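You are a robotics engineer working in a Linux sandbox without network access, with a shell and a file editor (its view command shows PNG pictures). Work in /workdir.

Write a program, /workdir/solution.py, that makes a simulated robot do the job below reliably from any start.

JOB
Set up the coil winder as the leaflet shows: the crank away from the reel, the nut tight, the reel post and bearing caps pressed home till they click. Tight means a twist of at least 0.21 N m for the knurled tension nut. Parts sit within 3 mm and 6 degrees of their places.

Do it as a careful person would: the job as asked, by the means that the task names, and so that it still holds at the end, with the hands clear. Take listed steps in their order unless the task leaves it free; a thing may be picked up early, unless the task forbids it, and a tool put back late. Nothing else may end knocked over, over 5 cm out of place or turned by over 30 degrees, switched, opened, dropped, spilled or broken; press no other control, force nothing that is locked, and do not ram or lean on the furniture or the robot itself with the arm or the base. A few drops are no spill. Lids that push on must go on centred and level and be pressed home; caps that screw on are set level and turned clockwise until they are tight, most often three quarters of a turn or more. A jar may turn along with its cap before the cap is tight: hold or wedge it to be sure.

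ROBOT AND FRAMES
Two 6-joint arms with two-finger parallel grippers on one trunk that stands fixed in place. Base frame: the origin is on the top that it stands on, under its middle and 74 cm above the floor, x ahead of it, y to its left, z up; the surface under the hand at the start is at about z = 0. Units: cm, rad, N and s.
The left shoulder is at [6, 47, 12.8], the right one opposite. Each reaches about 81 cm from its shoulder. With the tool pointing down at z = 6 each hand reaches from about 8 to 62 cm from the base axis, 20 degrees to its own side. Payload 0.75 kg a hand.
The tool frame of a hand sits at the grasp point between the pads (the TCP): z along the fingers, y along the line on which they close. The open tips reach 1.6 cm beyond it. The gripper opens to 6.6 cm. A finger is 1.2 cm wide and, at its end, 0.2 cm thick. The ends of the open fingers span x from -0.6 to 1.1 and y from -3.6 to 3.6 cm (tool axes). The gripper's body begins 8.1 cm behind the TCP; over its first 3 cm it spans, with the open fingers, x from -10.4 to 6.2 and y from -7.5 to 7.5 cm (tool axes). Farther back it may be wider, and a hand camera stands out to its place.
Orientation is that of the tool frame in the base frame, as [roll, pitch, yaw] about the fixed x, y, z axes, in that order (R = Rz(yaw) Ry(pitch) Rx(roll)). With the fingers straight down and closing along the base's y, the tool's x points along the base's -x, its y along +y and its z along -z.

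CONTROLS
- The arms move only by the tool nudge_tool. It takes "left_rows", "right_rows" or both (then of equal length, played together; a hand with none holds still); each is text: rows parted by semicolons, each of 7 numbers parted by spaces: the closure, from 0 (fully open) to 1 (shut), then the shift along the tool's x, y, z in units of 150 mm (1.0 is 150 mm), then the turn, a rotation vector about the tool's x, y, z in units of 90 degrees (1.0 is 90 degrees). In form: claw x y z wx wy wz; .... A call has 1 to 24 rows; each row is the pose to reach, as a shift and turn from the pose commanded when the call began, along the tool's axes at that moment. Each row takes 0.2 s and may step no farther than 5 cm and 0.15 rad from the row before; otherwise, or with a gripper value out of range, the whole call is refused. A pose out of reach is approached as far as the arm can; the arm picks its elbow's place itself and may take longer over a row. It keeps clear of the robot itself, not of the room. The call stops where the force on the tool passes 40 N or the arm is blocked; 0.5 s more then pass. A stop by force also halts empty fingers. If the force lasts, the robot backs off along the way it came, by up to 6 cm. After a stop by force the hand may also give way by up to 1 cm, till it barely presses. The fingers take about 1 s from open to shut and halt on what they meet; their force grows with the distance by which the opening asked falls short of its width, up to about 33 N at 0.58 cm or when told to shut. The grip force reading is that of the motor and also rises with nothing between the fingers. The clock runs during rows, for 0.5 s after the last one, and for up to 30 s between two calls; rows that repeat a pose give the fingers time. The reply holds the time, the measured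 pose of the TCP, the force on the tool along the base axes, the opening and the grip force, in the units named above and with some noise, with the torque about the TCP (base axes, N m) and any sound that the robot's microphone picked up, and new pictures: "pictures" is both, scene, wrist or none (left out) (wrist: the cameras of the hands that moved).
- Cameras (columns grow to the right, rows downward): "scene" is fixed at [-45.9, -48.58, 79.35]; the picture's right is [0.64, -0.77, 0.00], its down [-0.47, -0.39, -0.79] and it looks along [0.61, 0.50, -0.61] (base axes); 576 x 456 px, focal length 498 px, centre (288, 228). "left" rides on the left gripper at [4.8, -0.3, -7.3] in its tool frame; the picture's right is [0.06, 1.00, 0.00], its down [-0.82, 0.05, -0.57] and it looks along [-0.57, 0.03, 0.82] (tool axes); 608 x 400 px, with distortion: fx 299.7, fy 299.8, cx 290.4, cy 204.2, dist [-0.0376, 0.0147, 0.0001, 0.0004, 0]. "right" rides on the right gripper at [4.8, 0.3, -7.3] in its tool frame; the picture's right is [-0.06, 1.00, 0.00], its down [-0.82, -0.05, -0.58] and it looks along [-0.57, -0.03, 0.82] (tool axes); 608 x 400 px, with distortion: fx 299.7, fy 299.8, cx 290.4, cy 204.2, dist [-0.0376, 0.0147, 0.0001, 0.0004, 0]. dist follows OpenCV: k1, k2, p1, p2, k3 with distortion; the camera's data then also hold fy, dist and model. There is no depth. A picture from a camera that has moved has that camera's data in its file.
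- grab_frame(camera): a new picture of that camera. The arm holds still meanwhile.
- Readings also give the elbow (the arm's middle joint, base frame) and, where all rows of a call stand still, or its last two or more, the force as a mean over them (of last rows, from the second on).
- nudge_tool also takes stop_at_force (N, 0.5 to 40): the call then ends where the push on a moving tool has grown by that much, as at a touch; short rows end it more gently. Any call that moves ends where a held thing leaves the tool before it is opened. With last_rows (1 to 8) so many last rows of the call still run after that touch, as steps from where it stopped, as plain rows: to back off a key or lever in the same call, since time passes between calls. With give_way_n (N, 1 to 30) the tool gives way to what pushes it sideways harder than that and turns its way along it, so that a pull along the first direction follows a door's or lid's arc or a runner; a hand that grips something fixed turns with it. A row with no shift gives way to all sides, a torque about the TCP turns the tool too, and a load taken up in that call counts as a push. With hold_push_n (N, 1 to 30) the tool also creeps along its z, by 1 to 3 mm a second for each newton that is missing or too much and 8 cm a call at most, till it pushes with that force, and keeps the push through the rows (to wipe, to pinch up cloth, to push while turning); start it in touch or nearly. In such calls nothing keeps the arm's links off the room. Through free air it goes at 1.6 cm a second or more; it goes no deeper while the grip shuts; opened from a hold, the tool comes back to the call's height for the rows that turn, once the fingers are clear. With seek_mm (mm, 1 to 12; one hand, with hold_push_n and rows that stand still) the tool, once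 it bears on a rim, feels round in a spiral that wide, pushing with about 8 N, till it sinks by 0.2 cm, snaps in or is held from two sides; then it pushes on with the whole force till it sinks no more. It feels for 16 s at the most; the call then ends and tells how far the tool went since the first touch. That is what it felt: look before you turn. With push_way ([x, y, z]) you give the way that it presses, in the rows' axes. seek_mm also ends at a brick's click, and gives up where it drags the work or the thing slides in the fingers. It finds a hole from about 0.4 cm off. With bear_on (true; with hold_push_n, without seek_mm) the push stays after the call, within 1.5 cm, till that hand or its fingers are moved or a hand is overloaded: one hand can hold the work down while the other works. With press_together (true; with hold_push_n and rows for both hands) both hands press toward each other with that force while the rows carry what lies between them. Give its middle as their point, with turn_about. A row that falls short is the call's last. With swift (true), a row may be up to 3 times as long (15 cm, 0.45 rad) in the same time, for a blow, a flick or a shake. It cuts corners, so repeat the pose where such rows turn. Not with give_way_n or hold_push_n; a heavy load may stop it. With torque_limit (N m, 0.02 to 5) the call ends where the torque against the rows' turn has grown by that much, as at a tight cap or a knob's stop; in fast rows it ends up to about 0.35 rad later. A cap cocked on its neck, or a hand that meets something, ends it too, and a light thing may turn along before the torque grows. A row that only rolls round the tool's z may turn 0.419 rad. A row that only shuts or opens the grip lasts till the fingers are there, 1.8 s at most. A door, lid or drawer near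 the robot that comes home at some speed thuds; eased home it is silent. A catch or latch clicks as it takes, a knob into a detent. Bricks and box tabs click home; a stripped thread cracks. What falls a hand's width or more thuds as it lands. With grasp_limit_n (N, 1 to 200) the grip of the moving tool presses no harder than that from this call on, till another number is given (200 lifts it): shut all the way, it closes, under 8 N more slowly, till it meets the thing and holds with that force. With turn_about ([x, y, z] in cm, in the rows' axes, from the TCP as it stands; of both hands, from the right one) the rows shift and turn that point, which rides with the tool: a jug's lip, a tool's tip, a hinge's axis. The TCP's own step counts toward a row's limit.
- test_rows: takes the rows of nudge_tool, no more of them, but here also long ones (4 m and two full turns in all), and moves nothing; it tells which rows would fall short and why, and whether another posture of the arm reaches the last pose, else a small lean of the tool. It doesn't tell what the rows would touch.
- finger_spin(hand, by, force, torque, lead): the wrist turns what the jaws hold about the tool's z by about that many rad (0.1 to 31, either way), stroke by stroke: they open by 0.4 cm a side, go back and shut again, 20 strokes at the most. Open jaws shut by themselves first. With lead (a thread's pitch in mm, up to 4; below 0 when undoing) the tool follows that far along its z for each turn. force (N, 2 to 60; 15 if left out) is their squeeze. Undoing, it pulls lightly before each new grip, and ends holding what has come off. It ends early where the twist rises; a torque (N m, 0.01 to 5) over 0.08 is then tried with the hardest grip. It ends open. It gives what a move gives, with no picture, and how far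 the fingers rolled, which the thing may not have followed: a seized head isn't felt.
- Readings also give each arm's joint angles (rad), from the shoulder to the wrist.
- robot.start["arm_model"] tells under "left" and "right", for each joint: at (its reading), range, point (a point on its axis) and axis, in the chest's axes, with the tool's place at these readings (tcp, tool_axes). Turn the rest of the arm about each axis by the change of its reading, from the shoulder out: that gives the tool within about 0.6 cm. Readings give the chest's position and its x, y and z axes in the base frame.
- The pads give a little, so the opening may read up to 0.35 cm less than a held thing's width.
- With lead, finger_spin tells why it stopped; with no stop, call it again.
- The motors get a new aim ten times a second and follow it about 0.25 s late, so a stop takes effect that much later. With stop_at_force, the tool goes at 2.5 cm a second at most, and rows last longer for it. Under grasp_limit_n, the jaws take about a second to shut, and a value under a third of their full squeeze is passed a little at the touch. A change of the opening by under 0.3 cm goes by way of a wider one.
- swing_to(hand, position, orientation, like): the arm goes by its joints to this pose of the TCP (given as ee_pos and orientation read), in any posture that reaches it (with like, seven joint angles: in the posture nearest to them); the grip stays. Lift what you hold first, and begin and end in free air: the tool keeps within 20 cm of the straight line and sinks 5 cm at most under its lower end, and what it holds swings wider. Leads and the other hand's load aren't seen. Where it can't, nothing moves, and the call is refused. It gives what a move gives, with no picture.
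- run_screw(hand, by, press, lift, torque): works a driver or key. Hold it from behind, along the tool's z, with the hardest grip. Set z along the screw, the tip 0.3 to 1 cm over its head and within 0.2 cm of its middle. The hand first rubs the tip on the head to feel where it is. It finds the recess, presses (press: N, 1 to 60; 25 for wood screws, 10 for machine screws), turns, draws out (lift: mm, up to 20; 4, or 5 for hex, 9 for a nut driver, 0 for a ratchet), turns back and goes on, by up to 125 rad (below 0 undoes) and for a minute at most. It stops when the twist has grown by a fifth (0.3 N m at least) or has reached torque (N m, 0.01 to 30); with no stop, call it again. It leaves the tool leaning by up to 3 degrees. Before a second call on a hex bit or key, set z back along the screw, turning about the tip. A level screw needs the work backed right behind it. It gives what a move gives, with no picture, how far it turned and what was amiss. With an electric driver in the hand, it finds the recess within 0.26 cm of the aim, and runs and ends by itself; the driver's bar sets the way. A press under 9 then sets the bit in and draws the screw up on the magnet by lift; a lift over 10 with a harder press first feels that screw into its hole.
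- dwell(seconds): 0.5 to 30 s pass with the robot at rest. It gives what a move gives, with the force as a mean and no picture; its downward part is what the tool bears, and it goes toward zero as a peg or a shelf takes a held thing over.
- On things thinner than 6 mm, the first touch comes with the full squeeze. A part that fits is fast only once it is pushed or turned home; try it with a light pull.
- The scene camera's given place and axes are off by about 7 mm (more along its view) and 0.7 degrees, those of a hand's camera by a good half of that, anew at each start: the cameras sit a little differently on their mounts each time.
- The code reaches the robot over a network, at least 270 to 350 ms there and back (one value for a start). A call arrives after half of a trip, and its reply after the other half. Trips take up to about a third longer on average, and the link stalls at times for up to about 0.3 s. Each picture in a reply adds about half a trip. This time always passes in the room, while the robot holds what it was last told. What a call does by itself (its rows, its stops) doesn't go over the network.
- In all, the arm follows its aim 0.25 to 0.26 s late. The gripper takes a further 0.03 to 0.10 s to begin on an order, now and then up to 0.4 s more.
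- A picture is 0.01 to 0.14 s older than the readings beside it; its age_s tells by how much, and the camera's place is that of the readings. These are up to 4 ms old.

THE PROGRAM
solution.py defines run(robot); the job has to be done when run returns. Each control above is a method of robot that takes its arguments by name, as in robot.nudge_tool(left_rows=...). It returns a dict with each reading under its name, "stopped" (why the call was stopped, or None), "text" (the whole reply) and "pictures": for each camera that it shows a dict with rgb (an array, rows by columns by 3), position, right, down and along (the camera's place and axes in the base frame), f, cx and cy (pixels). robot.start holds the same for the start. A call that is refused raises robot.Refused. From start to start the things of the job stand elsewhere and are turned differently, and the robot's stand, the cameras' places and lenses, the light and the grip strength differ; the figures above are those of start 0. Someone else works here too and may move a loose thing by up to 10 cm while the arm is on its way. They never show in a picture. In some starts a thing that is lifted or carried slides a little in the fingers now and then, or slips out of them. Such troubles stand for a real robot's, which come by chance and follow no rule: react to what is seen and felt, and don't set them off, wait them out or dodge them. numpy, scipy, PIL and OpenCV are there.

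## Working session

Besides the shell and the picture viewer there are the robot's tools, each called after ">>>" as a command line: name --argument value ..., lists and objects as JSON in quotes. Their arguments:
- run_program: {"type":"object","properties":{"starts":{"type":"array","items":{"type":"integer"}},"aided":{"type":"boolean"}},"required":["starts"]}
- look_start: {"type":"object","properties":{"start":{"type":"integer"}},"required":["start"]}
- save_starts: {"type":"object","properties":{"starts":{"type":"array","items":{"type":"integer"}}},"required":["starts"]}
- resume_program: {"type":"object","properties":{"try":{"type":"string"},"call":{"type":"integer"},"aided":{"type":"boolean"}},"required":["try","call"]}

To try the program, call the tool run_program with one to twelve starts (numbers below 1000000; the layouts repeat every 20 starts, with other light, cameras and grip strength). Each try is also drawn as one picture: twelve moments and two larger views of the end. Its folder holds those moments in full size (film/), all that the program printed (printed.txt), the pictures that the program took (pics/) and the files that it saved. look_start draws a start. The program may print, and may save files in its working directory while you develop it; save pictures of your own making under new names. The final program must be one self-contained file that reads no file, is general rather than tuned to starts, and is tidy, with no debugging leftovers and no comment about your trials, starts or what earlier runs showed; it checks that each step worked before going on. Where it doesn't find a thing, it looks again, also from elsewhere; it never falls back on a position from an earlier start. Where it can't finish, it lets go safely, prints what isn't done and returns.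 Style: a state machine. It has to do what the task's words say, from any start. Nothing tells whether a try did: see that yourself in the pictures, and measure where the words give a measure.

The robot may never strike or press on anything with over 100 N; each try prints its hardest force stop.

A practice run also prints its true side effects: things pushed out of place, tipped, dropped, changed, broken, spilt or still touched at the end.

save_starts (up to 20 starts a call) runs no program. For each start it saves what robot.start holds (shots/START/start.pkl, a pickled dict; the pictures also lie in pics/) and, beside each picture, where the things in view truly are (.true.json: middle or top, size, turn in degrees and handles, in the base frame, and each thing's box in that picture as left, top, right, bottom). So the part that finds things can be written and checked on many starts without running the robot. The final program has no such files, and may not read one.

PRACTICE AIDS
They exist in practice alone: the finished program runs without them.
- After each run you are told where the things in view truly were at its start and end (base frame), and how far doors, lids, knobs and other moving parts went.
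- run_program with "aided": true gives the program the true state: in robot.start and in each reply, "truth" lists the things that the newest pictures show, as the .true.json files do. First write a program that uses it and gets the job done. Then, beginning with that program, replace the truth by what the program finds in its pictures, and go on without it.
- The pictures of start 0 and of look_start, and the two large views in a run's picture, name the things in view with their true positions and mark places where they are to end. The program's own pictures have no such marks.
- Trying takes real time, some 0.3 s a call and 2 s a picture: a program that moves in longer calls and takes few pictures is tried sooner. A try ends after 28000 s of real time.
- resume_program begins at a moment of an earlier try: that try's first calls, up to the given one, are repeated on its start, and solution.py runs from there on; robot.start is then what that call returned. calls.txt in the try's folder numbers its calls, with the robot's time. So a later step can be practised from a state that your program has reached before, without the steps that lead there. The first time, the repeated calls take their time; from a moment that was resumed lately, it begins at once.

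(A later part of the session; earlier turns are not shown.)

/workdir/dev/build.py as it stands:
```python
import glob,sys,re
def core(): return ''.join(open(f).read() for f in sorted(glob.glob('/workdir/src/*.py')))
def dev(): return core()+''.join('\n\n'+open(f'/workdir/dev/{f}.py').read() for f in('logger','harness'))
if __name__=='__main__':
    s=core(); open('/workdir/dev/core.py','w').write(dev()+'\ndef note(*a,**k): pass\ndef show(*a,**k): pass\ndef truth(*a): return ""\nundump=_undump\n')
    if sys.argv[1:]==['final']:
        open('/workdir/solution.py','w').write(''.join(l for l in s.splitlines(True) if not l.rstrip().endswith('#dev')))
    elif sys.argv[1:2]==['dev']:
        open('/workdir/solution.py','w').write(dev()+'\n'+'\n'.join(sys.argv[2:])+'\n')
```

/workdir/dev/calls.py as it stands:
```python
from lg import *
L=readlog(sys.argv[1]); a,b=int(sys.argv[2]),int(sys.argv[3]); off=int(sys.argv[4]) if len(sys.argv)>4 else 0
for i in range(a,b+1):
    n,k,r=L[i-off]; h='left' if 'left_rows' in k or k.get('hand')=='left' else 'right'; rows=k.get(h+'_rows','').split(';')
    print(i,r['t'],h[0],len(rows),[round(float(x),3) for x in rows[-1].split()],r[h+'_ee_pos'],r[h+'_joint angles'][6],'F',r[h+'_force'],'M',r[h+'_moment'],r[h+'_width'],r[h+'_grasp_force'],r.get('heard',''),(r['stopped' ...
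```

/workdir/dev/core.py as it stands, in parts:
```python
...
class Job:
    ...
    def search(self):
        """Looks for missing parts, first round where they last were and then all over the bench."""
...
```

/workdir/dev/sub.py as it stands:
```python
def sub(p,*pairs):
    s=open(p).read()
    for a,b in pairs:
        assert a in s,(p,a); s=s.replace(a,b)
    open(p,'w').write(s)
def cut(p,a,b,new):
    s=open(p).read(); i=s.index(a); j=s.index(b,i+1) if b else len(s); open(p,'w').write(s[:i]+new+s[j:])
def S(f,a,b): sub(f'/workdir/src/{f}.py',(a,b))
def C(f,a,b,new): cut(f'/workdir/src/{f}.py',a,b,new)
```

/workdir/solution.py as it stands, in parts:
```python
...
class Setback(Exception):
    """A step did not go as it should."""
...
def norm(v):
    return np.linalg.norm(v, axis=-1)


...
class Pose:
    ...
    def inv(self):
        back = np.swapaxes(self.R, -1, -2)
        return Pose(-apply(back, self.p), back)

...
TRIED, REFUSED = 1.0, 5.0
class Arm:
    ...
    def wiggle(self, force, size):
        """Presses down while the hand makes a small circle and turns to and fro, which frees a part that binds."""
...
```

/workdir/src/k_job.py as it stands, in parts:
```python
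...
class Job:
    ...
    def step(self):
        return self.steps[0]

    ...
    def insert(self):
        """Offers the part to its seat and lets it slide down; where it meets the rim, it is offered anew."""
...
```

```bash
cd /workdir; cat > /tmp/pr.py <<'E'
import glob,re,numpy as np
R={}
for f in sorted(glob.glob('/workdir/runs/0[234]*/notes.txt')):
    if int(f.split('/')[3][:3])<27: continue
    k=None; cur=[]
    for l in open(f):
        if '== plan' in l: k=l.split('plan ')[1].split(' lean')[0]; k=' '.join(k.split()[:-4]); info=' '.join(l.split()[-12:-4])
        if '> insert' in l: cur=[]
        if ' sunk ' in l or ' pressed ' in l:
            v=[float(x) for x in re.search(r'\[(.*?)\]',l).group(1).split()]; cur.append((l.split()[2][0],round(float(np.hypot(*v[:2])),1),round(v[2],1),int(l.split()[-1])))
        if ('> check' in l or 'SETBACK press' in l) and cur: R.setdefault(k,[]).append((max(c[1] for c in cur),f.split('/')[3],l.split()[0],cur,info)); cur=[]
for k,r in R.items(): print(k,len(r),np.percentile([x[0] for x in r],[50,90,99,100]).round(1))
for k in ('bearing cap','reel post'):
    for x in sorted(R[k])[::-1]:
        if x[0]>2.8 or len(x[3])>5: print(k,x)
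E
python3 /tmp/pr.py | cut -c1-330; ./py dev/calls.py 040_start222 724 747 | cut -c1-190
```

```text
guide pin 144 [ 0.6  1.1  1.7 11.7]
guide roller 141 [0.7 1.2 1.7 2.1]
reel post 71 [0.5 1.1 1.7 1.8]
cork brake disc 69 [0.5 0.9 1.6 1.6]
copper wire reel 69 [0.6 0.9 1.2 1.3]
blue collar 69 [0.5 0.9 1.  1.1]
knurled tension nut 68 [0.5 0.7 1.  1.1]
winder upright 135 [0.5 1.3 2.7 3. ]
crank mandrel 62 [0.6 1.1 1.7 1.8]
bearing cap 137 [ 0.7  1.4 26.  30.4]
bearing cap (30.4, '034_start130', '1159', [('s', 2.1, -8.4, 0), ('p', 5.0, -12.4, 0), ('p', 17.9, -29.1, 0), ('p', 29.0, -48.9, 0), ('p', 30.2, -53.4, 0), ('p', 30.4, -55.0, 0)], '-0.04 1.80 3.40 lean 0.00 0.00 True [')
bearing cap (28.3, '034_start130', '1116', [('s', 0.8, -9.6, 0), ('p', 3.6, -19.2, 0), ('p', 18.8, -44.0, 0), ('p', 25.1, -54.2, 0), ('p', 26.8, -55.5, 0), ('p', 28.3, -55.5, 0)], '3.31 4.80 6.40 lean 35.00 55.00 True [')
bearing cap (22.0, '034_start135', '1223', [('s', 0.4, -8.1, 0), ('p', 2.5, -13.2, 0), ('p', 10.6, -30.4, 0), ('p', 21.1, -50.5, 0), ('p', 22.0, -53.7, 0), ('p', 22.0, -55.1, 0)], '-0.01 1.80 3.40 lean 0.00 0.00 True [')
bearing cap (21.0, '034_start135', '1134', [('s', 0.1, -9.8, 0), ('p', 2.0, -15.0, 0), ('p', 10.3, -30.4, 0), ('p', 20.5, -51.5, 0), ('p', 21.0, -53.5, 0), ('p', 20.4, -54.7, 0)], '-0.04 1.80 3.40 lean 0.00 0.00 True [')
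bearing cap (20.6, '034_start135', '1180', [('s', 0.4, -8.8, 0), ('p', 2.6, -13.4, 0), ('p', 10.4, -29.9, 0), ('p', 20.6, -51.1, 0), ('p', 20.6, -53.8, 0), ('p', 19.9, -54.7, 0)], '0.00 1.80 3.40 lean 0.00 0.00 True [')
bearing cap (19.8, '034_start130', '1244', [('s', 0.9, -10.3, 0), ('p', 3.5, -15.4, 0), ('p', 10.3, -32.3, 0), ('p', 19.1, -51.9, 0), ('p', 19.3, -53.8, 0), ('p', 19.8, -58.0, 0)], '-0.05 1.80 3.40 lean 0.00 0.00 True [')
bearing cap (19.7, '034_start130', '1202', [('s', 1.1, -10.6, 0), ('p', 1.2, -16.3, 0), ('p', 11.1, -35.0, 0), ('p', 19.7, -53.3, 0), ('p', 18.7, -54.2, 0), ('p', 18.2, -56.4, 0)], '-0.02 1.80 3.40 lean 0.00 0.00 True [')
bearing cap (16.9, '034_start135', '1089', [('s', 0.7, -9.0, 0), ('p', 1.4, -14.2, 0), ('p', 8.2, -29.2, 0), ('p', 10.4, -35.8, 0), ('p', 16.9, -52.5, 0), ('p', 15.8, -54.4, 0)], '-0.42 4.80 6.40 lean 0.00 0.00 True [')
bearing cap (16.2, '034_start130', '1292', [('s', 0.3, -10.7, 0), ('p', 1.6, -15.2, 0), ('p', 7.4, -29.8, 0), ('p', 15.1, -50.3, 0), ('p', 15.3, -54.0, 0), ('p', 16.2, -59.5, 0)], '-0.01 1.80 3.40 lean 0.00 0.00 True [')
bearing cap (11.9, '034_start135', '1033', [('s', 0.8, -10.4, 0), ('p', 1.9, -16.3, 0), ('p', 7.2, -38.3, 0), ('p', 10.8, -54.1, 0), ('p', 11.9, -54.4, 0)], '2.60 1.80 3.40 lean 55.00 35.00 True [')
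bearing cap (8.2, '040_start222', '754', [('s', 1.3, 2.7, 0), ('s', 4.1, 6.6, 0), ('s', 3.6, 2.2, 0), ('p', 5.2, 1.2, 0), ('p', 7.0, 1.6, 0), ('p', 7.6, 1.5, 0), ('p', 8.2, 1.4, 0)], 'right 1.11 4.80 6.40 lean 20.00 20.00 True')
724 1311.6 r 1 [1.0, -0.014, -0.006, 0.038, 0.004, -0.003, 0.001] [23.29, 8.75, 11.07] 2.695 F [4.7, 13.9, 2.7] M [-0.25, 0.01, 0.04] 4.73 28.8  
725 1312.8 r 2 [1.0, -0.015, -0.004, 0.039, -0.001, -0.004, 0.002] [23.46, 8.74, 11.06] 2.704 F [1.6, 5.7, 2.2] M [-0.16, 0.04, 0.07] 4.73 28.7  
726 1313.8 r 1 [1.0, -0.035, -0.015, 0.035, 0.006, -0.016, 0.002] [23.24, 8.49, 10.88] 2.707 F [-1.2, -2.9, 0.1] M [0.26, -0.04, -0.03] 4.73 29.2  
727 1314.8 r 1 [1.0, 0.023, 0.009, -0.006, -0.005, 0.013, -0.002] [23.32, 8.66, 10.83] 2.707 F [1.1, 0.5, 0.5] M [-0.06, 0.12, 0.03] 4.73 28.7  
728 1315.8 r 1 [1.0, -0.023, -0.006, 0.015, 0.004, -0.011, 0.0] [23.24, 8.54, 10.65] 2.707 F [0.2, 1.0, 2.1] M [0.14, 0.0, -0.03] 4.73 28.6  
729 1316.9 r 1 [1.0, 0.031, 0.01, -0.012, -0.006, 0.015, -0.001] [23.23, 8.67, 10.69] 2.705 F [0.1, -1.4, 0.8] M [-0.23, 0.09, 0.0] 4.73 29.0  
730 1317.9 r 1 [1.0, -0.036, -0.007, 0.019, 0.004, -0.015, 0.001] [23.19, 8.55, 10.56] 2.705 F [-0.3, 3.2, 2.3] M [0.17, -0.17, -0.03] 4.73 29.2  
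731 1319.0 r 1 [1.0, 0.038, 0.009, -0.018, -0.005, 0.017, 0.0] [23.24, 8.83, 10.68] 2.7 F [3.2, 7.5, 2.4] M [-0.26, 0.02, 0.02] 4.73 29.0  
732 1320.0 r 1 [1.0, -0.032, -0.007, 0.013, 0.003, -0.015, 0.0] [23.19, 8.43, 10.35] 2.702 F [-1.7, -4.3, -1.1] M [0.3, 0.03, -0.05] 4.73 29.3  
733 1321.0 r 1 [1.0, 0.033, 0.006, -0.005, -0.003, 0.017, -0.0] [23.25, 8.75, 10.51] 2.7 F [2.5, 6.4, 3.5] M [-0.24, -0.05, 0.02] 4.73 29.4  
734 1322.0 r 1 [1.0, -0.026, -0.003, 0.006, 0.002, -0.014, -0.0] [23.22, 8.68, 10.44] 2.7 F [1.3, 6.6, 2.1] M [0.23, 0.02, -0.03] 4.73 28.8  
735 1326.2 r 17 [1.0, -0.007, 0.002, -0.007, 0.001, 0.001, -0.001] [23.18, 8.32, 10.56] 2.707 F [-5.8, -14.3, -2.7] M [0.23, -0.17, -0.02] 4.73 29.2  
736 1327.6 r 3 [1.0, -0.013, -0.006, -0.042, -0.002, -0.004, 0.001] [23.17, 8.21, 10.59] 2.705 F [4.6, 14.7, 2.3] M [0.01, 0.18, -0.01] 4.73 29.0  
737 1329.0 r 3 [1.0, 0.059, 0.012, 0.012, -0.003, 0.02, 0.001] [23.22, 8.59, 10.79] 2.704 F [-4.5, -12.0, -1.8] M [-0.23, -0.04, 0.08] 4.73 28.6  
738 1330.0 r 1 [1.0, -0.032, -0.007, 0.018, 0.004, -0.016, -0.0] [23.23, 8.4, 10.82] 2.705 F [-3.9, -10.2, -0.9] M [0.17, 0.01, 0.02] 4.73 28.8  
739 1334.3 r 17 [1.0, -0.042, -0.003, 0.003, 0.004, -0.01, 0.002] [23.2, 8.01, 10.6] 2.707 F [-2.7, -7.1, 0.5] M [0.17, -0.15, 0.01] 4.73 28.8  
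740 1335.8 r 3 [1.0, -0.023, -0.006, -0.023, -0.001, -0.005, -0.0] [23.2, 7.86, 10.58] 2.704 F [1.2, 4.4, 2.1] M [0.33, 0.01, 0.03] 4.73 28.6  
741 1337.4 r 4 [1.0, 0.097, 0.015, -0.002, -0.007, 0.032, -0.002] [23.41, 8.65, 10.96] 2.709 F [-5.0, -13.9, -1.6] M [-0.17, 0.03, 0.05] 4.73 29.1  
742 1338.4 r 1 [1.0, -0.047, -0.015, 0.03, 0.008, -0.023, -0.001] [23.22, 8.29, 10.57] 2.702 F [-5.3, -15.1, -2.2] M [0.21, -0.12, -0.02] 4.73 29.1  
743 1339.7 r 2 [1.0, 0.048, 0.013, -0.076, -0.01, 0.027, -0.0] [23.26, 8.64, 10.61] 2.702 F [6.7, 19.4, -0.4] M [-0.26, 0.02, 0.01] 4.73 29.0  
744 1340.8 r 1 [1.0, -0.075, -0.016, 0.104, 0.01, -0.031, 0.002] [23.16, 8.43, 10.34] 2.704 F [3.3, 7.6, 3.3] M [0.0, 0.13, -0.01] 4.73 29.0  
745 1342.0 r 2 [1.0, 0.07, 0.015, -0.097, -0.01, 0.032, -0.002] [23.23, 8.66, 10.43] 2.702 F [4.6, 11.9, -1.9] M [-0.05, 0.02, 0.0] 4.73 28.7  
746 1343.0 r 1 [1.0, -0.067, -0.013, 0.095, 0.009, -0.029, 0.0] [23.2, 8.45, 10.38] 2.705 F [-3.6, -11.7, -2.3] M [0.3, 0.01, -0.02] 4.73 28.6  
747 1344.4 r 3 [1.0, -0.034, -0.007, -0.018, 0.003, -0.009, 0.001] [23.19, 8.32, 10.29] 2.704 F [6.4, 18.0, 6.0] M [-0.17, -0.04, 0.03] 4.73 29.0  
```

```bash
cd /workdir; python3 - <<'E'
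import sys; sys.path.insert(0,'dev')
from sub import *
S('k_job','''                break
            arm.wiggle(force, 0.08)
''','''                break
            if norm(((arm.tool @ arm.held).p - self.seat.p)[:2]) > 0.4:
                arm.shunned.append((self.seat @ arm.held.inv(), 2 * TRIED))
                raise Setback(f"the {self.step.kind.name} slid off its seat")
            arm.wiggle(force, 0.08)
''')
E
grep -n -A22 "    def press(self):" src/k_job.py | grep -v "#dev"; python3 dev/build.py final; python3 dev/lint.py; awk 'length>120' solution.py; cp solution.py /tmp/final5.py; rm -rf /tmp/src_bak8; cp -r src /tmp/src_bak8; python3 dev/build.py dev "STOP=lambda j,s:_R[0].last['t']>3000"; grep -h -B6 -A14 "lose cork" runs/040_start223/notes.txt | cut -c1-150 | head -30
```

```text
245:    def press(self):
246-        """Presses the part home, till it clicks if it is one that does."""
247-        arm = self.move.arm
248-        arm.press(7)
249-        for force in (11, 15, 19, 24) if self.step.clicks else ():
251-            if arm.clicks > 0:
252-                break
253-            if norm(((arm.tool @ arm.held).p - self.seat.p)[:2]) > 0.4:
254-                arm.shunned.append((self.seat @ arm.held.inv(), 2 * TRIED))
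255-                raise Setback(f"the {self.step.kind.name} slid off its seat")
256-            arm.wiggle(force, 0.08)
258-        self.release()
259-        return self.check
260-
261-    def check(self):
262-        """Looks whether the part sits in its seat."""
263-        move, part, arm = self.move, self.move.part, self.move.arm
264-        views = [self.crew.view_before(arm, part, move.target @ move.hold, arm.opening_asked)]
265-        for more in (True, False):
266-            score, fit = best_fit(self.bench, part, views, 0, (10, 5, 2, 2), [0.03, 0.03, 0.5, 0.02, 0.02, 0.02])
267-            miss = norm(fit.pose(part.kind.solid.middle) - part.middle)
unused def run 2088
unused local edges _eye 334
attrs never read set()
undefined set()
232 455s > choose cpu 59
235 464s asked left True [30.   42.52  1.75] 24.42 [-0. -0. -1.] [ 0.15  0.99 -0.  ] 6.00 5.97
235 464s == plan cork brake disc left 0.17 4.40 6.00 lean 0.01 0.00 True [28.91  8.84  2.8 ]
235 464s > look cpu 61
237 466s asked left True [29.15 43.5   4.77] 23.41 [-0. -0. -1.] [ 0.15  0.99 -0.  ] 6.60 6.56
238 469s look 0.05 126 [-2.55 -4.06 -0.    0.    0.   -0.  ] 
238 469s lose cork brake disc [29.63 42.58  0.4 ]
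238 469s > choose cpu 61
238 469s > search cpu 61
240 471s asked left True [25.99 44.42 12.62] 20.15 [ 0.  0. -1.] [0.26 0.97 0.  ] 6.60 6.56
241 471s asked left True [27.79 38.94 12.62] 23.23 [ 0.  0. -1.] [-0.97  0.26  0.  ] 6.60 6.56
242 471s asked left True [31.47 46.22 12.62] 25.48 [ 0.  0. -1.] [ 0.97 -0.26  0.  ] 6.60 6.56
246 488s  has blue collar 0.94 [ 6.89 29.6   0.6 ] 0.00 
246 488s  has crank mandrel 0.86 [ 33.46 -27.84   3.  ] 90.01 
246 488s  has winder upright 0.85 [13.54  3.98  3.89] 0.03 
246 488s  has knurled tension nut 0.85 [50.2  25.46  0.7 ] 0.00 
246 488s  has bearing cap 0.82 [ 10.52 -30.67   0.9 ] 0.01 
246 488s  has winder upright 0.81 [40.13  7.78  3.9 ] 0.03 
246 488s  has copper wire reel 0.80 [10.64 17.31  2.  ] 0.01 
246 488s  has bearing cap 0.79 [38.64 -5.18  0.9 ] 0.01 
246 488s  has cork brake disc 0.75 [34.52 47.55  0.4 ] 0.00 
```

```bash
cd /workdir; cat > /tmp/mg.py <<'E'
import glob,re,numpy as np
R={}
for f in sorted(glob.glob('/workdir/runs/0[2345]*/notes.txt')):
    r=f.split('/')[3]
    if int(r[:3])<29 or r[:3] in('032','034','035','038'): continue
    for l in open(f):
        w=l.split()
        if '== plan' in l: k=l.split('plan ')[1].split(' lean')[0]; k=k.split()[-5]
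        if len(w)>3 and w[2] in('look','between','check'): R.setdefault((w[2],k),[]).append((float(w[3]),r[:3]+'_'+r[9:]+':'+w[0]))
for k in sorted(R): print(k,len(R[k]),np.median([x[0] for x in R[k]]).round(2),' '.join(f'{a} {b}' for a,b in sorted(R[k])[:5]))
E
python3 /tmp/mg.py
```

```text
('between', 'cap') 81 0.71 0.49 033_120:660 0.52 040_221:635 0.55 033_120:606 0.55 040_220:722 0.55 040_220:775
('between', 'collar') 34 0.76 0.55 029_82:408 0.56 040_222:409 0.6 029_97:388 0.6 033_122:406 0.61 040_225:309
('between', 'disc') 34 0.63 0.46 029_87:235 0.46 040_223:254 0.51 029_95:226 0.51 033_110:249 0.56 029_82:323
('between', 'mandrel') 34 0.75 0.65 033_122:706 0.67 029_92:591 0.67 033_102:711 0.68 029_78:565 0.69 029_95:568
('between', 'nut') 34 0.75 0.47 029_90:370 0.47 033_110:370 0.55 040_230:396 0.58 033_123:382 0.6 029_93:382
('between', 'pin') 68 0.76 0.41 029_89:93 0.57 029_92:51 0.61 029_95:51 0.61 029_95:83 0.61 033_107:56
('between', 'post') 35 0.68 0.56 033_102:301 0.59 033_122:267 0.6 029_82:273 0.6 033_120:202 0.6 040_222:265
('between', 'reel') 34 0.71 0.45 033_102:395 0.46 040_222:359 0.52 033_122:364 0.54 029_82:364 0.62 040_229:329
('between', 'roller') 79 0.73 0.22 029_82:209 0.22 040_222:134 0.32 040_222:218 0.35 040_222:151 0.42 033_102:161
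('between', 'upright') 80 0.75 0.44 033_110:565 0.47 033_122:673 0.48 029_82:641 0.49 033_102:679 0.56 033_122:585
('check', 'cap') 66 0.7 0.45 033_122:808 0.52 029_80:645 0.57 033_120:628 0.6 029_82:774 0.61 040_220:743
('check', 'collar') 34 0.84 0.64 029_80:368 0.66 033_120:356 0.68 040_220:359 0.7 033_100:348 0.77 029_82:435
('check', 'disc') 34 0.82 0.69 029_95:258 0.69 040_214:276 0.7 033_121:260 0.72 029_97:340 0.74 040_221:264
('check', 'mandrel') 33 0.78 0.65 040_222:707 0.68 040_229:638 0.69 033_102:730 0.7 029_80:610 0.7 033_122:728
('check', 'nut') 35 0.77 0.03 040_214:391 0.62 033_110:391 0.63 033_122:456 0.66 029_90:391 0.68 033_102:493
('check', 'pin') 69 0.76 0.61 029_82:95 0.63 033_110:115 0.64 040_230:128 0.65 033_110:80 0.65 033_123:72
('check', 'post') 35 0.88 0.7 029_82:309 0.82 029_89:261 0.83 029_85:220 0.83 033_122:309 0.83 040_229:274
('check', 'reel') 34 0.86 0.81 029_97:380 0.81 033_110:322 0.81 040_220:322 0.81 040_224:314 0.82 033_123:334
('check', 'roller') 74 0.83 0.19 040_230:172 0.27 040_221:146 0.3 029_73:204 0.44 029_85:144 0.44 033_120:179
('check', 'upright') 70 0.85 0.67 033_121:577 0.68 029_97:625 0.72 040_220:645 0.72 040_227:568 0.73 029_95:559
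('look', 'cap') 82 0.75 0.0 029_73:640 0.6 040_214:619 0.62 033_122:781 0.63 029_82:746 0.63 040_220:715
('look', 'collar') 34 0.82 0.72 040_227:327 0.73 033_123:340 0.76 033_122:399 0.77 029_97:381 0.78 029_93:335
('look', 'disc') 37 0.75 0.03 040_229:275 0.05 040_223:238 0.22 033_123:236 0.59 040_222:311 0.64 029_87:228
('look', 'mandrel') 34 0.8 0.69 040_222:672 0.7 029_85:558 0.71 033_120:564 0.73 029_73:607 0.73 033_102:704
('look', 'nut') 35 0.77 0.32 029_85:344 0.63 029_90:363 0.63 029_97:419 0.64 029_93:375 0.65 033_110:363
('look', 'pin') 68 0.85 0.68 029_89:86 0.69 040_229:45 0.7 040_226:86 0.73 033_120:76 0.73 033_121:44
('look', 'post') 35 0.78 0.71 040_230:222 0.73 029_90:205 0.73 033_110:209 0.73 033_120:195 0.73 033_121:186
('look', 'reel') 34 0.8 0.65 033_102:388 0.72 040_222:352 0.75 033_123:288 0.76 029_97:344 0.76 033_110:287
('look', 'roller') 86 0.79 0.0 029_78:112 0.0 029_82:196 0.0 033_102:221 0.41 033_122:201 0.67 033_102:138
('look', 'upright') 81 0.81 0.43 033_123:585 0.54 029_97:594 0.54 033_110:558 0.56 029_85:527 0.56 040_223:787
```

>>> run_program --starts '[231,232,233,234,235,236,237,238,239,240,242,253]'

```text
start 231: the program ran to its end; ended at 1177 s after 654 calls; force stops 0; side effects: none; picture: runs/043_start231/film.png
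truly, at the start (base frame, cm): winder upright middle [41.1, 5.3, 3.9], turned 120.0 degrees; winder upright middle [11.6, -11.2, 3.9], turned 57.0 degrees; crank mandrel middle [33.1, -29.1, 3.0], turned -90.0 degrees; cork brake disc middle [39.6, -1.3, 0.4], turned -68.0 degrees; copper wire reel middle [37.8, 13.4, 2.0], turned 98.0 degrees; blue collar middle [23.0, 39.9, 0.6], turned 107.0 degrees; guide pin middle [30.5, 31.4, 2.3], turned 80.0 degrees; guide roller middle [37.1, -10.5, 1.0], turned -3.0 degrees; guide pin middle [36.1, 46.5, 2.3], turned -39.0 degrees; guide roller middle [38.7, -16.7, 1.0], turned -165.0 degrees; bearing cap middle [22.8, -48.9, 0.9], turned -71.0 degrees; reel post middle [38.0, 38.0, 4.7], turned 72.0 degrees; knurled tension nut middle [17.0, 27.6, 0.7], turned 150.0 degrees; leaflet middle [56.0, -4.2, 13.3], turned -89.0 degrees; g clamp middle [52.5, 40.0, 1.3], turned 82.0 degrees; grey felt pack middle [62.0, 27.0, 1.8], turned -93.0 degrees
truly, at the end (base frame, cm): winder upright middle [23.6, -12.4, 4.7], turned 90.0 degrees; winder upright middle [23.6, -1.0, 4.7], turned 90.0 degrees; crank mandrel middle [23.7, -8.3, 7.7], turned -90.0 degrees; copper wire reel middle [28.8, 8.6, 5.6], turned 58.0 degrees; blue collar middle [28.8, 8.6, 8.2], turned -59.0 degrees; guide roller middle [31.4, 1.6, 3.4], turned -160.0 degrees; bearing cap middle [23.6, -1.0, 8.7], turned 90.0 degrees; reel post middle [28.8, 8.6, 5.6], turned -91.0 degrees; knurled tension nut middle [28.8, 8.6, 9.5], turned -19.0 degrees; g clamp middle [52.5, 40.0, 1.3], turned 82.0 degrees; adjustable spanner middle [54.5, -44.0, 0.8], turned -98.0 degrees; yellow bead pack middle [54.5, 56.5, 1.8], turned 5.0 degrees; copper elbow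 middle [52.5, -60.0, 1.3], turned -50.0 degrees; red hook pack middle [62.2, 39.0, 1.8], turned -88.0 degrees; oil can middle [65.5, -52.0, 9.3], turned 70.0 degrees; hex key set middle [66.5, -35.0, 1.4], turned -78.0 degrees
The coil winder is set up.

start 232: the program ran to its end; ended at 1293 s after 681 calls; force stops 0; side effects: none; picture: runs/043_start232/film.png
truly, at the start (base frame, cm): winder upright middle [14.2, 11.8, 3.9], turned 50.0 degrees; winder upright middle [20.6, 42.5, 3.9], turned 178.0 degrees; crank mandrel middle [33.1, -19.1, 3.0], turned -90.0 degrees; cork brake disc middle [39.5, 18.8, 0.4], turned -69.0 degrees; copper wire reel middle [24.7, 28.3, 2.0], turned -162.0 degrees; blue collar middle [23.3, 35.8, 0.6], turned 95.0 degrees; guide pin middle [7.5, 31.1, 2.3], turned -145.0 degrees; guide roller middle [14.1, -3.0, 1.0], turned -134.0 degrees; guide pin middle [7.3, 13.1, 2.3], turned 153.0 degrees; guide roller middle [7.3, -24.5, 1.0], turned 50.0 degrees; bearing cap middle [42.7, -20.1, 0.9], turned -168.0 degrees; bearing cap middle [9.0, -17.4, 0.9], turned -131.0 degrees; reel post middle [41.7, 49.0, 4.7], turned -169.0 degrees; knurled tension nut middle [50.0, 36.1, 0.7], turned 2.0 degrees; copper elbow middle [52.5, -50.0, 1.3], turned -50.0 degrees; adjustable spanner middle [54.5, -34.0, 0.8], turned -98.0 degrees
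truly, at the end (base frame, cm): winder upright middle [23.6, 9.0, 4.7], turned 90.0 degrees; winder upright middle [23.6, -2.4, 4.7], turned -90.0 degrees; crank mandrel middle [23.6, 1.6, 7.7], turned -90.0 degrees; cork brake disc middle [28.8, 18.6, 3.2], turned 118.0 degrees; copper wire reel middle [28.8, 18.6, 5.6], turned -163.0 degrees; blue collar middle [28.8, 18.6, 8.2], turned 21.0 degrees; guide pin middle [31.4, 4.6, 3.1], turned 126.0 degrees; guide roller middle [31.4, 11.6, 3.4], turned -102.0 degrees; guide pin middle [31.4, 11.6, 3.1], turned -155.0 degrees; guide roller middle [31.4, 4.6, 3.4], turned -171.0 degrees; bearing cap middle [23.6, -2.4, 8.7], turned 90.0 degrees; bearing cap middle [23.6, 9.0, 8.7], turned 90.0 degrees; reel post middle [28.8, 18.6, 5.6], turned -89.0 degrees; knurled tension nut middle [28.8, 18.6, 9.5], turned -115.0 degrees; copper elbow middle [52.5, -50.0, 1.3], turned -50.0 degrees; g clamp middle [52.5, 50.0, 1.3], turned 82.0 degrees
Setback in state pick: the left arm stopped: stopped in row 4 (left hand): the held thing left the tool; the commanded pose is now the measured one
The coil winder is set up.

start 233: the program ran to its end; ended at 1380 s after 724 calls; force stops 0; side effects: none; picture: runs/043_start233/film.png
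truly, at the start (base frame, cm): winder upright middle [40.4, 8.7, 3.9], turned -96.0 degrees; winder upright middle [40.9, 14.7, 2.0], turned 10.0 degrees; crank mandrel middle [33.1, -24.1, 3.0], turned -90.0 degrees; cork brake disc middle [17.6, 30.1, 0.4], turned 74.0 degrees; copper wire reel middle [23.8, 39.7, 2.0], turned 102.0 degrees; blue collar middle [40.3, 44.6, 0.6], turned 86.0 degrees; guide pin middle [43.6, 30.3, 0.6], turned -86.0 degrees; guide roller middle [34.5, -38.8, 1.0], turned 165.0 degrees; guide pin middle [22.1, 18.6, 2.3], turned 50.0 degrees; guide roller middle [15.6, -12.9, 1.0], turned 158.0 degrees; bearing cap middle [21.9, -17.9, 0.9], turned 84.0 degrees; bearing cap middle [16.3, -28.8, 0.9], turned 158.0 degrees; reel post middle [16.3, 21.7, 4.7], turned 4.0 degrees; knurled tension nut middle [30.3, 49.0, 0.7], turned -92.0 degrees; copper elbow middle [52.5, -55.0, 1.3], turned -50.0 degrees; adjustable spanner middle [54.5, -39.0, 0.8], turned -98.0 degrees
truly, at the end (base frame, cm): winder upright middle [23.6, 4.0, 4.7], turned 90.0 degrees; winder upright middle [23.6, -7.4, 4.7], turned -90.0 degrees; crank mandrel middle [23.6, -3.3, 7.7], turned -90.0 degrees; copper wire reel middle [28.8, 13.6, 5.6], turned -20.0 degrees; blue collar middle [28.8, 13.6, 8.2], turned -53.0 degrees; guide pin middle [31.4, -0.4, 3.1], turned 98.0 degrees; guide roller middle [31.4, 6.6, 3.4], turned -36.0 degrees; guide pin middle [31.4, 6.6, 3.1], turned -43.0 degrees; guide roller middle [31.4, -0.4, 3.4], turned -56.0 degrees; bearing cap middle [23.6, 4.0, 8.7], turned 90.0 degrees; bearing cap middle [23.6, -7.4, 8.7], turned -90.0 degrees; knurled tension nut middle [28.8, 13.6, 9.5], turned 111.0 degrees; g clamp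 middle [52.5, 45.0, 1.3], turned 82.0 degrees; adjustable spanner middle [54.5, -39.0, 0.8], turned -98.0 degrees; copper elbow middle [52.5, -55.0, 1.3], turned -50.0 degrees; yellow bead pack middle [54.5, 61.5, 1.8], turned 5.0 degrees
The coil winder is set up.

start 234: the program ran to its end; ended at 1250 s after 685 calls; force stops 0; side effects: none; picture: runs/043_start234/film.png
truly, at the start (base frame, cm): winder upright middle [17.4, 22.2, 3.9], turned -4.0 degrees; winder upright middle [13.3, 14.6, 3.9], turned 11.0 degrees; crank mandrel middle [33.1, -29.1, 3.0], turned -90.0 degrees; cork brake disc middle [42.0, 0.9, 0.4], turned -145.0 degrees; copper wire reel middle [39.2, 38.7, 2.0], turned -105.0 degrees; blue collar middle [17.5, 28.3, 0.6], turned -159.0 degrees; guide pin middle [7.6, 9.3, 2.3], turned 113.0 degrees; guide roller middle [15.0, -35.7, 1.0], turned -162.0 degrees; guide pin middle [10.4, 20.3, 2.3], turned -9.0 degrees; bearing cap middle [33.3, -48.4, 0.9], turned -20.0 degrees; bearing cap middle [10.0, -10.4, 0.9], turned -71.0 degrees; reel post middle [23.0, 28.3, 4.7], turned 79.0 degrees; knurled tension nut middle [19.2, 45.5, 0.7], turned 40.0 degrees; leaflet middle [57.1, -4.6, 13.3], turned -90.0 degrees; g clamp middle [52.5, 40.0, 1.3], turned 82.0 degrees; grey felt pack middle [62.0, 27.0, 1.8], turned -93.0 degrees
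truly, at the end (base frame, cm): winder upright middle [23.6, -12.4, 4.7], turned 90.0 degrees; winder upright middle [23.6, -1.0, 4.7], turned 90.0 degrees; crank mandrel middle [23.6, -8.4, 7.7], turned -90.0 degrees; cork brake disc middle [28.8, 8.6, 3.2], turned -77.0 degrees; copper wire reel middle [28.8, 8.6, 5.6], turned 115.0 degrees; blue collar middle [28.8, 8.6, 8.2], turned 137.0 degrees; guide pin middle [31.4, -5.4, 3.1], turned -169.0 degrees; guide roller middle [31.4, -5.4, 3.4], turned -75.0 degrees; guide pin middle [31.4, 1.6, 3.1], turned 86.0 degrees; guide roller middle [31.4, 1.6, 3.4], turned 125.0 degrees; bearing cap middle [23.6, -1.0, 8.7], turned 90.0 degrees; bearing cap middle [23.6, -12.4, 8.7], turned 90.0 degrees; knurled tension nut middle [28.8, 8.6, 9.5], turned -136.0 degrees; g clamp middle [52.5, 40.0, 1.3], turned 82.0 degrees; adjustable spanner middle [54.5, -44.0, 0.8], turned -98.0 degrees; yellow bead pack middle [54.5, 56.5, 1.8], turned 5.0 degrees
The coil winder is set up.

start 235: the program ran to its end; ended at 1315 s after 697 calls; force stops 0; side effects: none; picture: runs/043_start235/film.png
truly, at the start (base frame, cm): winder upright middle [11.3, 3.3, 3.9], turned 157.0 degrees; winder upright middle [1.9, 34.1, 3.9], turned -75.0 degrees; crank mandrel middle [33.1, -29.1, 3.0], turned -90.0 degrees; cork brake disc middle [28.6, 35.8, 0.4], turned -83.0 degrees; copper wire reel middle [20.0, 24.2, 2.0], turned -81.0 degrees; blue collar middle [14.9, 9.8, 0.6], turned 88.0 degrees; guide pin middle [37.9, 12.4, 2.3], turned 9.0 degrees; guide roller middle [39.8, -16.1, 1.0], turned 173.0 degrees; guide pin middle [37.9, 36.7, 2.3], turned 68.0 degrees; guide roller middle [22.5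, -22.4, 1.0], turned -84.0 degrees; bearing cap middle [15.5, -3.5, 0.9], turned -132.0 degrees; reel post middle [36.3, -9.9, 4.7], turned -46.0 degrees; knurled tension nut middle [22.3, 36.5, 0.7], turned 167.0 degrees; leaflet middle [54.7, -0.6, 13.3], turned -88.0 degrees; g clamp middle [52.5, 40.0, 1.3], turned 82.0 degrees; grey felt pack middle [62.0, 27.0, 1.8], turned -93.0 degrees
truly, at the end (base frame, cm): winder upright middle [23.6, -1.0, 4.7], turned 90.0 degrees; winder upright middle [23.6, -12.4, 4.7], turned 90.0 degrees; crank mandrel middle [23.7, -8.2, 7.7], turned -90.0 degrees; copper wire reel middle [28.8, 8.6, 5.6], turned -171.0 degrees; blue collar middle [28.8, 8.6, 8.2], turned 65.0 degrees; guide pin middle [31.4, -5.4, 3.1], turned -168.0 degrees; guide roller middle [31.4, -5.4, 3.4], turned -130.0 degrees; guide pin middle [31.4, 1.6, 3.1], turned -59.0 degrees; guide roller middle [31.4, 1.6, 3.4], turned 163.0 degrees; bearing cap middle [23.6, -1.0, 8.7], turned -90.0 degrees; bearing cap middle [23.6, -12.4, 8.7], turned 89.0 degrees; reel post middle [28.8, 8.6, 5.6], turned 0.0 degrees; knurled tension nut middle [28.8, 8.6, 9.5], turned 20.0 degrees; g clamp middle [52.5, 40.0, 1.3], turned 82.0 degrees; adjustable spanner middle [54.5, -44.0, 0.8], turned -98.0 degrees; copper elbow middle [52.5, -60.0, 1.3], turned -50.0 degrees
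The coil winder is set up.

start 236: the program ran to its end; ended at 1166 s after 664 calls; force stops 0; side effects: none; picture: runs/043_start236/film.png
truly, at the start (base frame, cm): winder upright middle [13.3, 19.9, 3.9], turned 60.0 degrees; winder upright middle [42.6, 37.7, 3.9], turned -136.0 degrees; crank mandrel middle [33.1, -29.1, 3.0], turned -90.0 degrees; cork brake disc middle [21.9, 16.9, 0.4], turned 2.0 degrees; copper wire reel middle [17.6, 30.5, 2.0], turned -71.0 degrees; blue collar middle [27.6, 43.4, 0.6], turned -13.0 degrees; guide pin middle [20.4, 47.6, 2.3], turned 96.0 degrees; guide roller middle [21.8, -40.2, 1.0], turned 128.0 degrees; guide pin middle [36.6, -12.3, 2.3], turned -82.0 degrees; guide roller middle [43.8, -36.0, 1.0], turned 23.0 degrees; bearing cap middle [7.2, -26.0, 0.9], turned -35.0 degrees; bearing cap middle [39.3, -6.2, 0.9], turned -81.0 degrees; reel post middle [20.0, 38.2, 4.7], turned -179.0 degrees; knurled tension nut middle [38.5, -0.4, 0.7], turned 8.0 degrees; adjustable spanner middle [54.5, -44.0, 0.8], turned -98.0 degrees; copper elbow middle [52.5, -60.0, 1.3], turned -50.0 degrees
truly, at the end (base frame, cm): winder upright middle [23.6, -12.4, 4.7], turned -90.0 degrees; winder upright middle [23.6, -1.0, 4.7], turned -90.0 degrees; crank mandrel middle [23.6, -8.3, 7.7], turned -90.0 degrees; cork brake disc middle [28.8, 8.6, 3.2], turned -77.0 degrees; copper wire reel middle [28.8, 8.6, 5.6], turned -162.0 degrees; blue collar middle [28.8, 8.6, 8.2], turned -158.0 degrees; guide pin middle [31.4, 1.6, 3.1], turned 147.0 degrees; guide roller middle [31.4, -5.4, 3.4], turned -142.0 degrees; guide roller middle [31.4, 1.7, 3.4], turned -28.0 degrees; bearing cap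 middle [23.6, -1.0, 8.7], turned -90.0 degrees; bearing cap middle [23.6, -12.4, 8.7], turned -90.0 degrees; knurled tension nut middle [28.8, 8.6, 9.5], turned -30.0 degrees; g clamp middle [52.5, 40.0, 1.3], turned 82.0 degrees; adjustable spanner middle [54.5, -44.0, 0.8], turned -98.0 degrees; yellow bead pack middle [54.5, 56.5, 1.8], turned 5.0 degrees; copper elbow middle [52.5, -60.0, 1.3], turned -50.0 degrees
The coil winder is set up.

start 237: the program ran to its end; ended at 1380 s after 741 calls; force stops 0; side effects: none; picture: runs/043_start237/film.png
truly, at the start (base frame, cm): winder upright middle [38.4, -0.9, 3.9], turned -89.0 degrees; winder upright middle [13.3, 17.7, 3.9], turned 157.0 degrees; crank mandrel middle [33.1, -29.1, 3.0], turned -90.0 degrees; cork brake disc middle [8.7, -2.9, 0.4], turned -15.0 degrees; copper wire reel middle [23.5, 31.2, 2.0], turned 84.0 degrees; blue collar middle [33.2, 40.7, 0.6], turned -141.0 degrees; guide pin middle [14.5, 27.7, 2.3], turned -115.0 degrees; guide roller middle [36.5, -14.2, 1.0], turned 155.0 degrees; guide pin middle [45.0, 24.2, 2.3], turned -129.0 degrees; guide roller middle [10.6, -22.6, 1.0], turned 19.0 degrees; bearing cap middle [24.1, -35.8, 0.9], turned 127.0 degrees; bearing cap middle [33.0, -46.3, 0.9], turned -9.0 degrees; reel post middle [41.6, -3.5, 1.1], turned 67.0 degrees; knurled tension nut middle [39.5, 9.8, 0.7], turned 66.0 degrees; leaflet middle [56.8, -5.2, 13.3], turned -84.0 degrees; grey felt pack middle [62.0, 27.0, 1.8], turned -93.0 degrees
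truly, at the end (base frame, cm): winder upright middle [23.6, -1.0, 4.7], turned -90.0 degrees; winder upright middle [23.6, -12.4, 4.7], turned 90.0 degrees; crank mandrel middle [23.6, -8.4, 7.7], turned -90.0 degrees; cork brake disc middle [28.8, 8.6, 3.2], turned 156.0 degrees; copper wire reel middle [28.8, 8.6, 5.6], turned -29.0 degrees; blue collar middle [28.8, 8.6, 8.2], turned 75.0 degrees; guide pin middle [31.4, 1.6, 3.1], turned 168.0 degrees; guide roller middle [31.4, -5.4, 3.4], turned -53.0 degrees; guide roller middle [31.4, 1.6, 3.4], turned -90.0 degrees; bearing cap middle [23.6, -12.4, 8.7], turned 90.0 degrees; bearing cap middle [23.6, -1.0, 8.7], turned 90.0 degrees; knurled tension nut middle [28.8, 8.6, 9.5], turned -159.0 degrees; g clamp middle [52.5, 40.0, 1.3], turned 82.0 degrees; adjustable spanner middle [54.5, -44.0, 0.8], turned -98.0 degrees; yellow bead pack middle [54.5, 56.5, 1.8], turned 5.0 degrees; copper elbow middle [52.5, -60.0, 1.3], turned -50.0 degrees
The coil winder is set up.

start 238: the program ran to its end; ended at 1233 s after 699 calls; force stops 0; side effects: none; picture: runs/043_start238/film.png
truly, at the start (base frame, cm): winder upright middle [17.4, 16.5, 3.9], turned 126.0 degrees; winder upright middle [13.1, -1.4, 3.9], turned 161.0 degrees; crank mandrel middle [33.1, -29.1, 3.0], turned -90.0 degrees; cork brake disc middle [4.3, 14.6, 0.4], turned -166.0 degrees; copper wire reel middle [38.2, 12.0, 2.0], turned -31.0 degrees; blue collar middle [7.4, 22.9, 0.6], turned -51.0 degrees; guide pin middle [29.2, 35.1, 2.3], turned -71.0 degrees; guide roller middle [26.3, -32.2, 1.0], turned 112.0 degrees; guide pin middle [43.2, 30.3, 2.3], turned -1.0 degrees; guide roller middle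 [42.3, -45.5, 1.0], turned -78.0 degrees; bearing cap middle [12.7, -10.0, 0.9], turned 13.0 degrees; bearing cap middle [23.8, -44.1, 0.9], turned 158.0 degrees; reel post middle [39.9, 40.3, 4.7], turned 118.0 degrees; knurled tension nut middle [44.1, 23.4, 0.7], turned 88.0 degrees; g clamp middle [52.5, 40.0, 1.3], turned 82.0 degrees; leaflet middle [57.6, -3.9, 13.3], turned -84.0 degrees
truly, at the end (base frame, cm): winder upright middle [23.6, -1.0, 4.7], turned -90.0 degrees; winder upright middle [23.6, -12.4, 4.7], turned 90.0 degrees; crank mandrel middle [23.6, -8.4, 7.7], turned -90.0 degrees; copper wire reel middle [28.8, 8.6, 5.6], turned -138.0 degrees; blue collar middle [28.8, 8.6, 8.2], turned -108.0 degrees; guide pin middle [31.4, 1.6, 3.1], turned 0.0 degrees; guide roller middle [31.4, -5.4, 3.4], turned -89.0 degrees; guide pin middle [31.4, -5.4, 3.1], turned 104.0 degrees; guide roller middle [31.4, 1.6, 3.4], turned -110.0 degrees; bearing cap middle [23.6, -1.0, 8.7], turned 90.0 degrees; bearing cap middle [23.6, -12.4, 8.7], turned -90.0 degrees; knurled tension nut middle [28.8, 8.6, 9.5], turned -65.0 degrees; g clamp middle [52.5, 40.0, 1.3], turned 82.0 degrees; adjustable spanner middle [54.5, -44.0, 0.8], turned -98.0 degrees; copper elbow middle [52.5, -60.0, 1.3], turned -50.0 degrees; red hook pack middle [62.2, 39.0, 1.8], turned -88.0 degrees
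Setback in state carry: the left arm stopped: stopped in row 8 (left hand): the held thing left the tool; the commanded pose is now the measured one
The coil winder is set up.

start 239: the program ran to its end; ended at 1265 s after 658 calls; force stops 0; side effects: none; picture: runs/043_start239/film.png
truly, at the start (base frame, cm): winder upright middle [5.4, 16.0, 3.9], turned -67.0 degrees; winder upright middle [34.3, -5.0, 3.9], turned -104.0 degrees; crank mandrel middle [28.1, -29.1, 3.0], turned -90.0 degrees; cork brake disc middle [7.7, -7.3, 0.4], turned 21.0 degrees; copper wire reel middle [24.1, 39.1, 2.0], turned -14.0 degrees; blue collar middle [13.5, 34.8, 0.6], turned 54.0 degrees; guide pin middle [11.0, 16.7, 2.3], turned 110.0 degrees; guide roller middle [10.0, -13.9, 1.0], turned 51.0 degrees; guide pin middle [46.2, 25.7, 2.3], turned -143.0 degrees; guide roller middle [2.4, -20.2, 1.0], turned 22.0 degrees; bearing cap middle [8.5, 5.1, 0.9], turned 56.0 degrees; bearing cap middle [33.2, -11.9, 0.9], turned -57.0 degrees; reel post middle [33.7, 8.8, 4.7], turned 160.0 degrees; knurled tension nut middle [2.1, 25.7, 0.7], turned 106.0 degrees; leaflet middle [48.6, -0.3, 13.3], turned -89.0 degrees; grey felt pack middle [57.0, 27.0, 1.8], turned -93.0 degrees
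truly, at the end (base frame, cm): winder upright middle [18.6, -1.0, 4.7], turned 90.0 degrees; winder upright middle [18.6, -12.4, 4.7], turned 90.0 degrees; crank mandrel middle [18.6, -8.3, 7.7], turned -90.0 degrees; copper wire reel middle [23.8, 8.6, 5.6], turned -135.0 degrees; blue collar middle [23.8, 8.6, 8.2], turned 159.0 degrees; guide pin middle [26.4, 1.6, 3.1], turned -44.0 degrees; guide roller middle [26.4, -5.3, 3.4], turned -140.0 degrees; guide pin middle [26.4, -5.4, 3.1], turned -108.0 degrees; guide roller middle [26.4, 1.7, 3.4], turned 107.0 degrees; bearing cap middle [18.6, -1.0, 8.7], turned 90.0 degrees; bearing cap middle [18.6, -12.4, 8.7], turned 90.0 degrees; knurled tension nut middle [23.8, 8.6, 9.5], turned 7.0 degrees; g clamp middle [47.5, 40.0, 1.3], turned 82.0 degrees; adjustable spanner middle [49.5, -44.0, 0.8], turned -98.0 degrees; yellow bead pack middle [49.5, 56.5, 1.8], turned 5.0 degrees; copper elbow middle [47.5, -60.0, 1.3], turned -50.0 degrees
The coil winder is set up.

start 240: the program ran to its end; ended at 1343 s after 699 calls; force stops 0; side effects: none; picture: runs/043_start240/film.png
truly, at the start (base frame, cm): winder upright middle [19.3, 17.5, 3.9], turned 133.0 degrees; winder upright middle [36.3, 4.3, 3.9], turned -170.0 degrees; crank mandrel middle [28.1, -34.1, 3.0], turned -90.0 degrees; cork brake disc middle [3.3, 19.4, 0.4], turned 97.0 degrees; copper wire reel middle [19.9, 30.7, 2.0], turned -72.0 degrees; blue collar middle [2.5, 33.7, 0.6], turned -6.0 degrees; guide pin middle [30.0, 6.4, 2.3], turned 25.0 degrees; guide roller middle [33.0, -1.5, 1.0], turned 31.0 degrees; guide pin middle [37.8, -9.1, 2.3], turned 30.0 degrees; guide roller middle [37.0, -32.0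, 1.0], turned -85.0 degrees; bearing cap middle [20.6, -28.3, 0.9], turned 30.0 degrees; bearing cap middle [10.3, -5.4, 0.9], turned -73.0 degrees; reel post middle [28.9, 37.3, 4.7], turned 7.0 degrees; knurled tension nut middle [27.8, 31.0, 0.7], turned 154.0 degrees; g clamp middle [47.5, 35.0, 1.3], turned 82.0 degrees; red hook pack middle [57.2, 34.0, 1.8], turned -88.0 degrees
truly, at the end (base frame, cm): winder upright middle [18.6, -6.0, 4.7], turned 90.0 degrees; crank mandrel middle [18.6, -13.3, 7.7], turned -90.0 degrees; copper wire reel middle [23.8, 3.6, 5.6], turned -3.0 degrees; blue collar middle [23.8, 3.6, 8.2], turned -43.0 degrees; guide roller middle [26.4, -10.4, 3.4], turned 166.0 degrees; guide pin middle [26.4, -3.4, 3.1], turned 72.0 degrees; guide roller middle [26.4, -3.4, 3.4], turned -107.0 degrees; bearing cap middle [18.6, -17.4, 8.7], turned 90.0 degrees; knurled tension nut middle [23.8, 3.6, 9.5], turned -115.0 degrees; g clamp middle [47.5, 35.0, 1.3], turned 82.0 degrees; yellow bead pack middle [49.5, 51.5, 1.8], turned 5.0 degrees; adjustable spanner middle [49.5, -49.0, 0.8], turned -98.0 degrees; red hook pack middle [57.2, 34.0, 1.8], turned -88.0 degrees; oil can middle [60.5, -57.0, 9.3], turned 70.0 degrees; hex key set middle [61.5, -40.0, 1.4], turned -78.0 degrees; orange sleeve pack middle [62.0, 50.0, 1.8], turned -4.0 degrees
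The coil winder is set up.

start 242: the program ran to its end; ended at 1504 s after 786 calls; force stops 0; side effects: none; picture: runs/043_start242/film.png
truly, at the start (base frame, cm): winder upright middle [43.9, 38.4, 0.8], turned -34.0 degrees; winder upright middle [27.8, 55.7, 3.9], turned 15.0 degrees; crank mandrel middle [33.1, -19.1, 3.0], turned -90.0 degrees; cork brake disc middle [17.8, 24.4, 0.4], turned 106.0 degrees; copper wire reel middle [6.6, 8.5, 2.0], turned -19.0 degrees; blue collar middle [26.8, 46.3, 0.6], turned 107.0 degrees; guide pin middle [12.5, 22.9, 2.3], turned 20.0 degrees; guide roller middle [21.5, -30.2, 1.0], turned -53.0 degrees; guide roller middle [11.8, -9.0, 1.0], turned -133.0 degrees; bearing cap middle [40.4, -28.6, 0.9], turned -32.0 degrees; bearing cap middle [37.2, 6.6, 0.9], turned -79.0 degrees; reel post middle [24.7, 35.8, 4.7], turned 17.0 degrees; knurled tension nut middle [36.1, 23.5, 0.7], turned 27.0 degrees; copper elbow middle [52.5, -50.0, 1.3], turned -50.0 degrees; adjustable spanner middle [54.5, -34.0, 0.8], turned -98.0 degrees; oil can middle [65.5, -42.0, 9.3], turned 70.0 degrees
truly, at the end (base frame, cm): winder upright middle [23.6, -2.4, 4.7], turned -90.0 degrees; winder upright middle [23.6, 9.0, 4.7], turned -90.0 degrees; crank mandrel middle [23.6, 1.6, 7.7], turned -90.0 degrees; cork brake disc middle [28.8, 18.6, 3.2], turned 5.0 degrees; copper wire reel middle [28.8, 18.6, 5.6], turned -56.0 degrees; blue collar middle [28.8, 18.6, 8.2], turned 67.0 degrees; guide pin middle [31.4, 11.6, 3.1], turned 76.0 degrees; guide roller middle [31.4, 4.6, 3.4], turned 131.0 degrees; guide pin middle [31.4, 4.6, 3.1], turned 20.0 degrees; guide roller middle [31.5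, 11.6, 3.4], turned -96.0 degrees; bearing cap middle [23.6, 9.0, 8.7], turned -90.0 degrees; bearing cap middle [23.6, -2.4, 8.7], turned 90.0 degrees; knurled tension nut middle [28.8, 18.6, 9.5], turned 165.0 degrees; copper elbow middle [52.5, -50.0, 1.3], turned -50.0 degrees; g clamp middle [52.5, 50.0, 1.3], turned 82.0 degrees; adjustable spanner middle [54.5, -34.0, 0.8], turned -98.0 degrees
Setback in state pick: the left arm stopped: stopped in row 5 (left hand): the held thing left the tool; the commanded pose is now the measured one
The coil winder is set up.

start 253: the program ran to its end; ended at 1558 s after 808 calls; force stops 0; side effects: none; picture: runs/043_start253/film.png
truly, at the start (base frame, cm): winder upright middle [40.4, 8.7, 3.9], turned -96.0 degrees; winder upright middle [40.9, 14.7, 2.0], turned 10.0 degrees; crank mandrel middle [33.1, -24.1, 3.0], turned -90.0 degrees; cork brake disc middle [17.6, 30.1, 0.4], turned 74.0 degrees; copper wire reel middle [23.8, 39.7, 2.0], turned 102.0 degrees; blue collar middle [40.3, 44.6, 0.6], turned 86.0 degrees; guide pin middle [43.6, 30.3, 0.6], turned -86.0 degrees; guide roller middle [34.5, -38.8, 1.0], turned 165.0 degrees; guide pin middle [22.1, 18.6, 2.3], turned 50.0 degrees; guide roller middle [15.6, -12.9, 1.0], turned 158.0 degrees; bearing cap middle [21.9, -17.9, 0.9], turned 84.0 degrees; bearing cap middle [16.3, -28.8, 0.9], turned 158.0 degrees; reel post middle [16.3, 21.7, 4.7], turned 4.0 degrees; knurled tension nut middle [30.3, 49.0, 0.7], turned -92.0 degrees; copper elbow middle [52.5, -55.0, 1.3], turned -50.0 degrees; adjustable spanner middle [54.5, -39.0, 0.8], turned -98.0 degrees
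truly, at the end (base frame, cm): winder upright middle [23.6, 4.0, 4.7], turned 90.0 degrees; winder upright middle [23.6, -7.4, 4.7], turned 90.0 degrees; crank mandrel middle [23.6, -3.3, 7.7], turned -90.0 degrees; copper wire reel middle [28.8, 13.6, 5.6], turned -16.0 degrees; blue collar middle [28.8, 13.6, 8.2], turned -52.0 degrees; guide pin middle [31.4, -0.4, 3.1], turned 101.0 degrees; guide roller middle [31.4, 6.6, 3.4], turned -36.0 degrees; guide pin middle [31.4, 6.6, 3.1], turned -42.0 degrees; guide roller middle [31.5, -0.4, 3.4], turned -47.0 degrees; bearing cap middle [23.6, -7.4, 8.7], turned 90.0 degrees; bearing cap middle [23.6, 4.0, 8.7], turned -90.0 degrees; knurled tension nut middle [28.8, 13.6, 9.5], turned 107.0 degrees; g clamp middle [52.5, 45.0, 1.3], turned 82.0 degrees; adjustable spanner middle [54.5, -39.0, 0.8], turned -98.0 degrees; copper elbow middle [52.5, -55.0, 1.3], turned -50.0 degrees; yellow bead pack middle [54.5, 61.5, 1.8], turned 5.0 degrees
The coil winder is set up.
```

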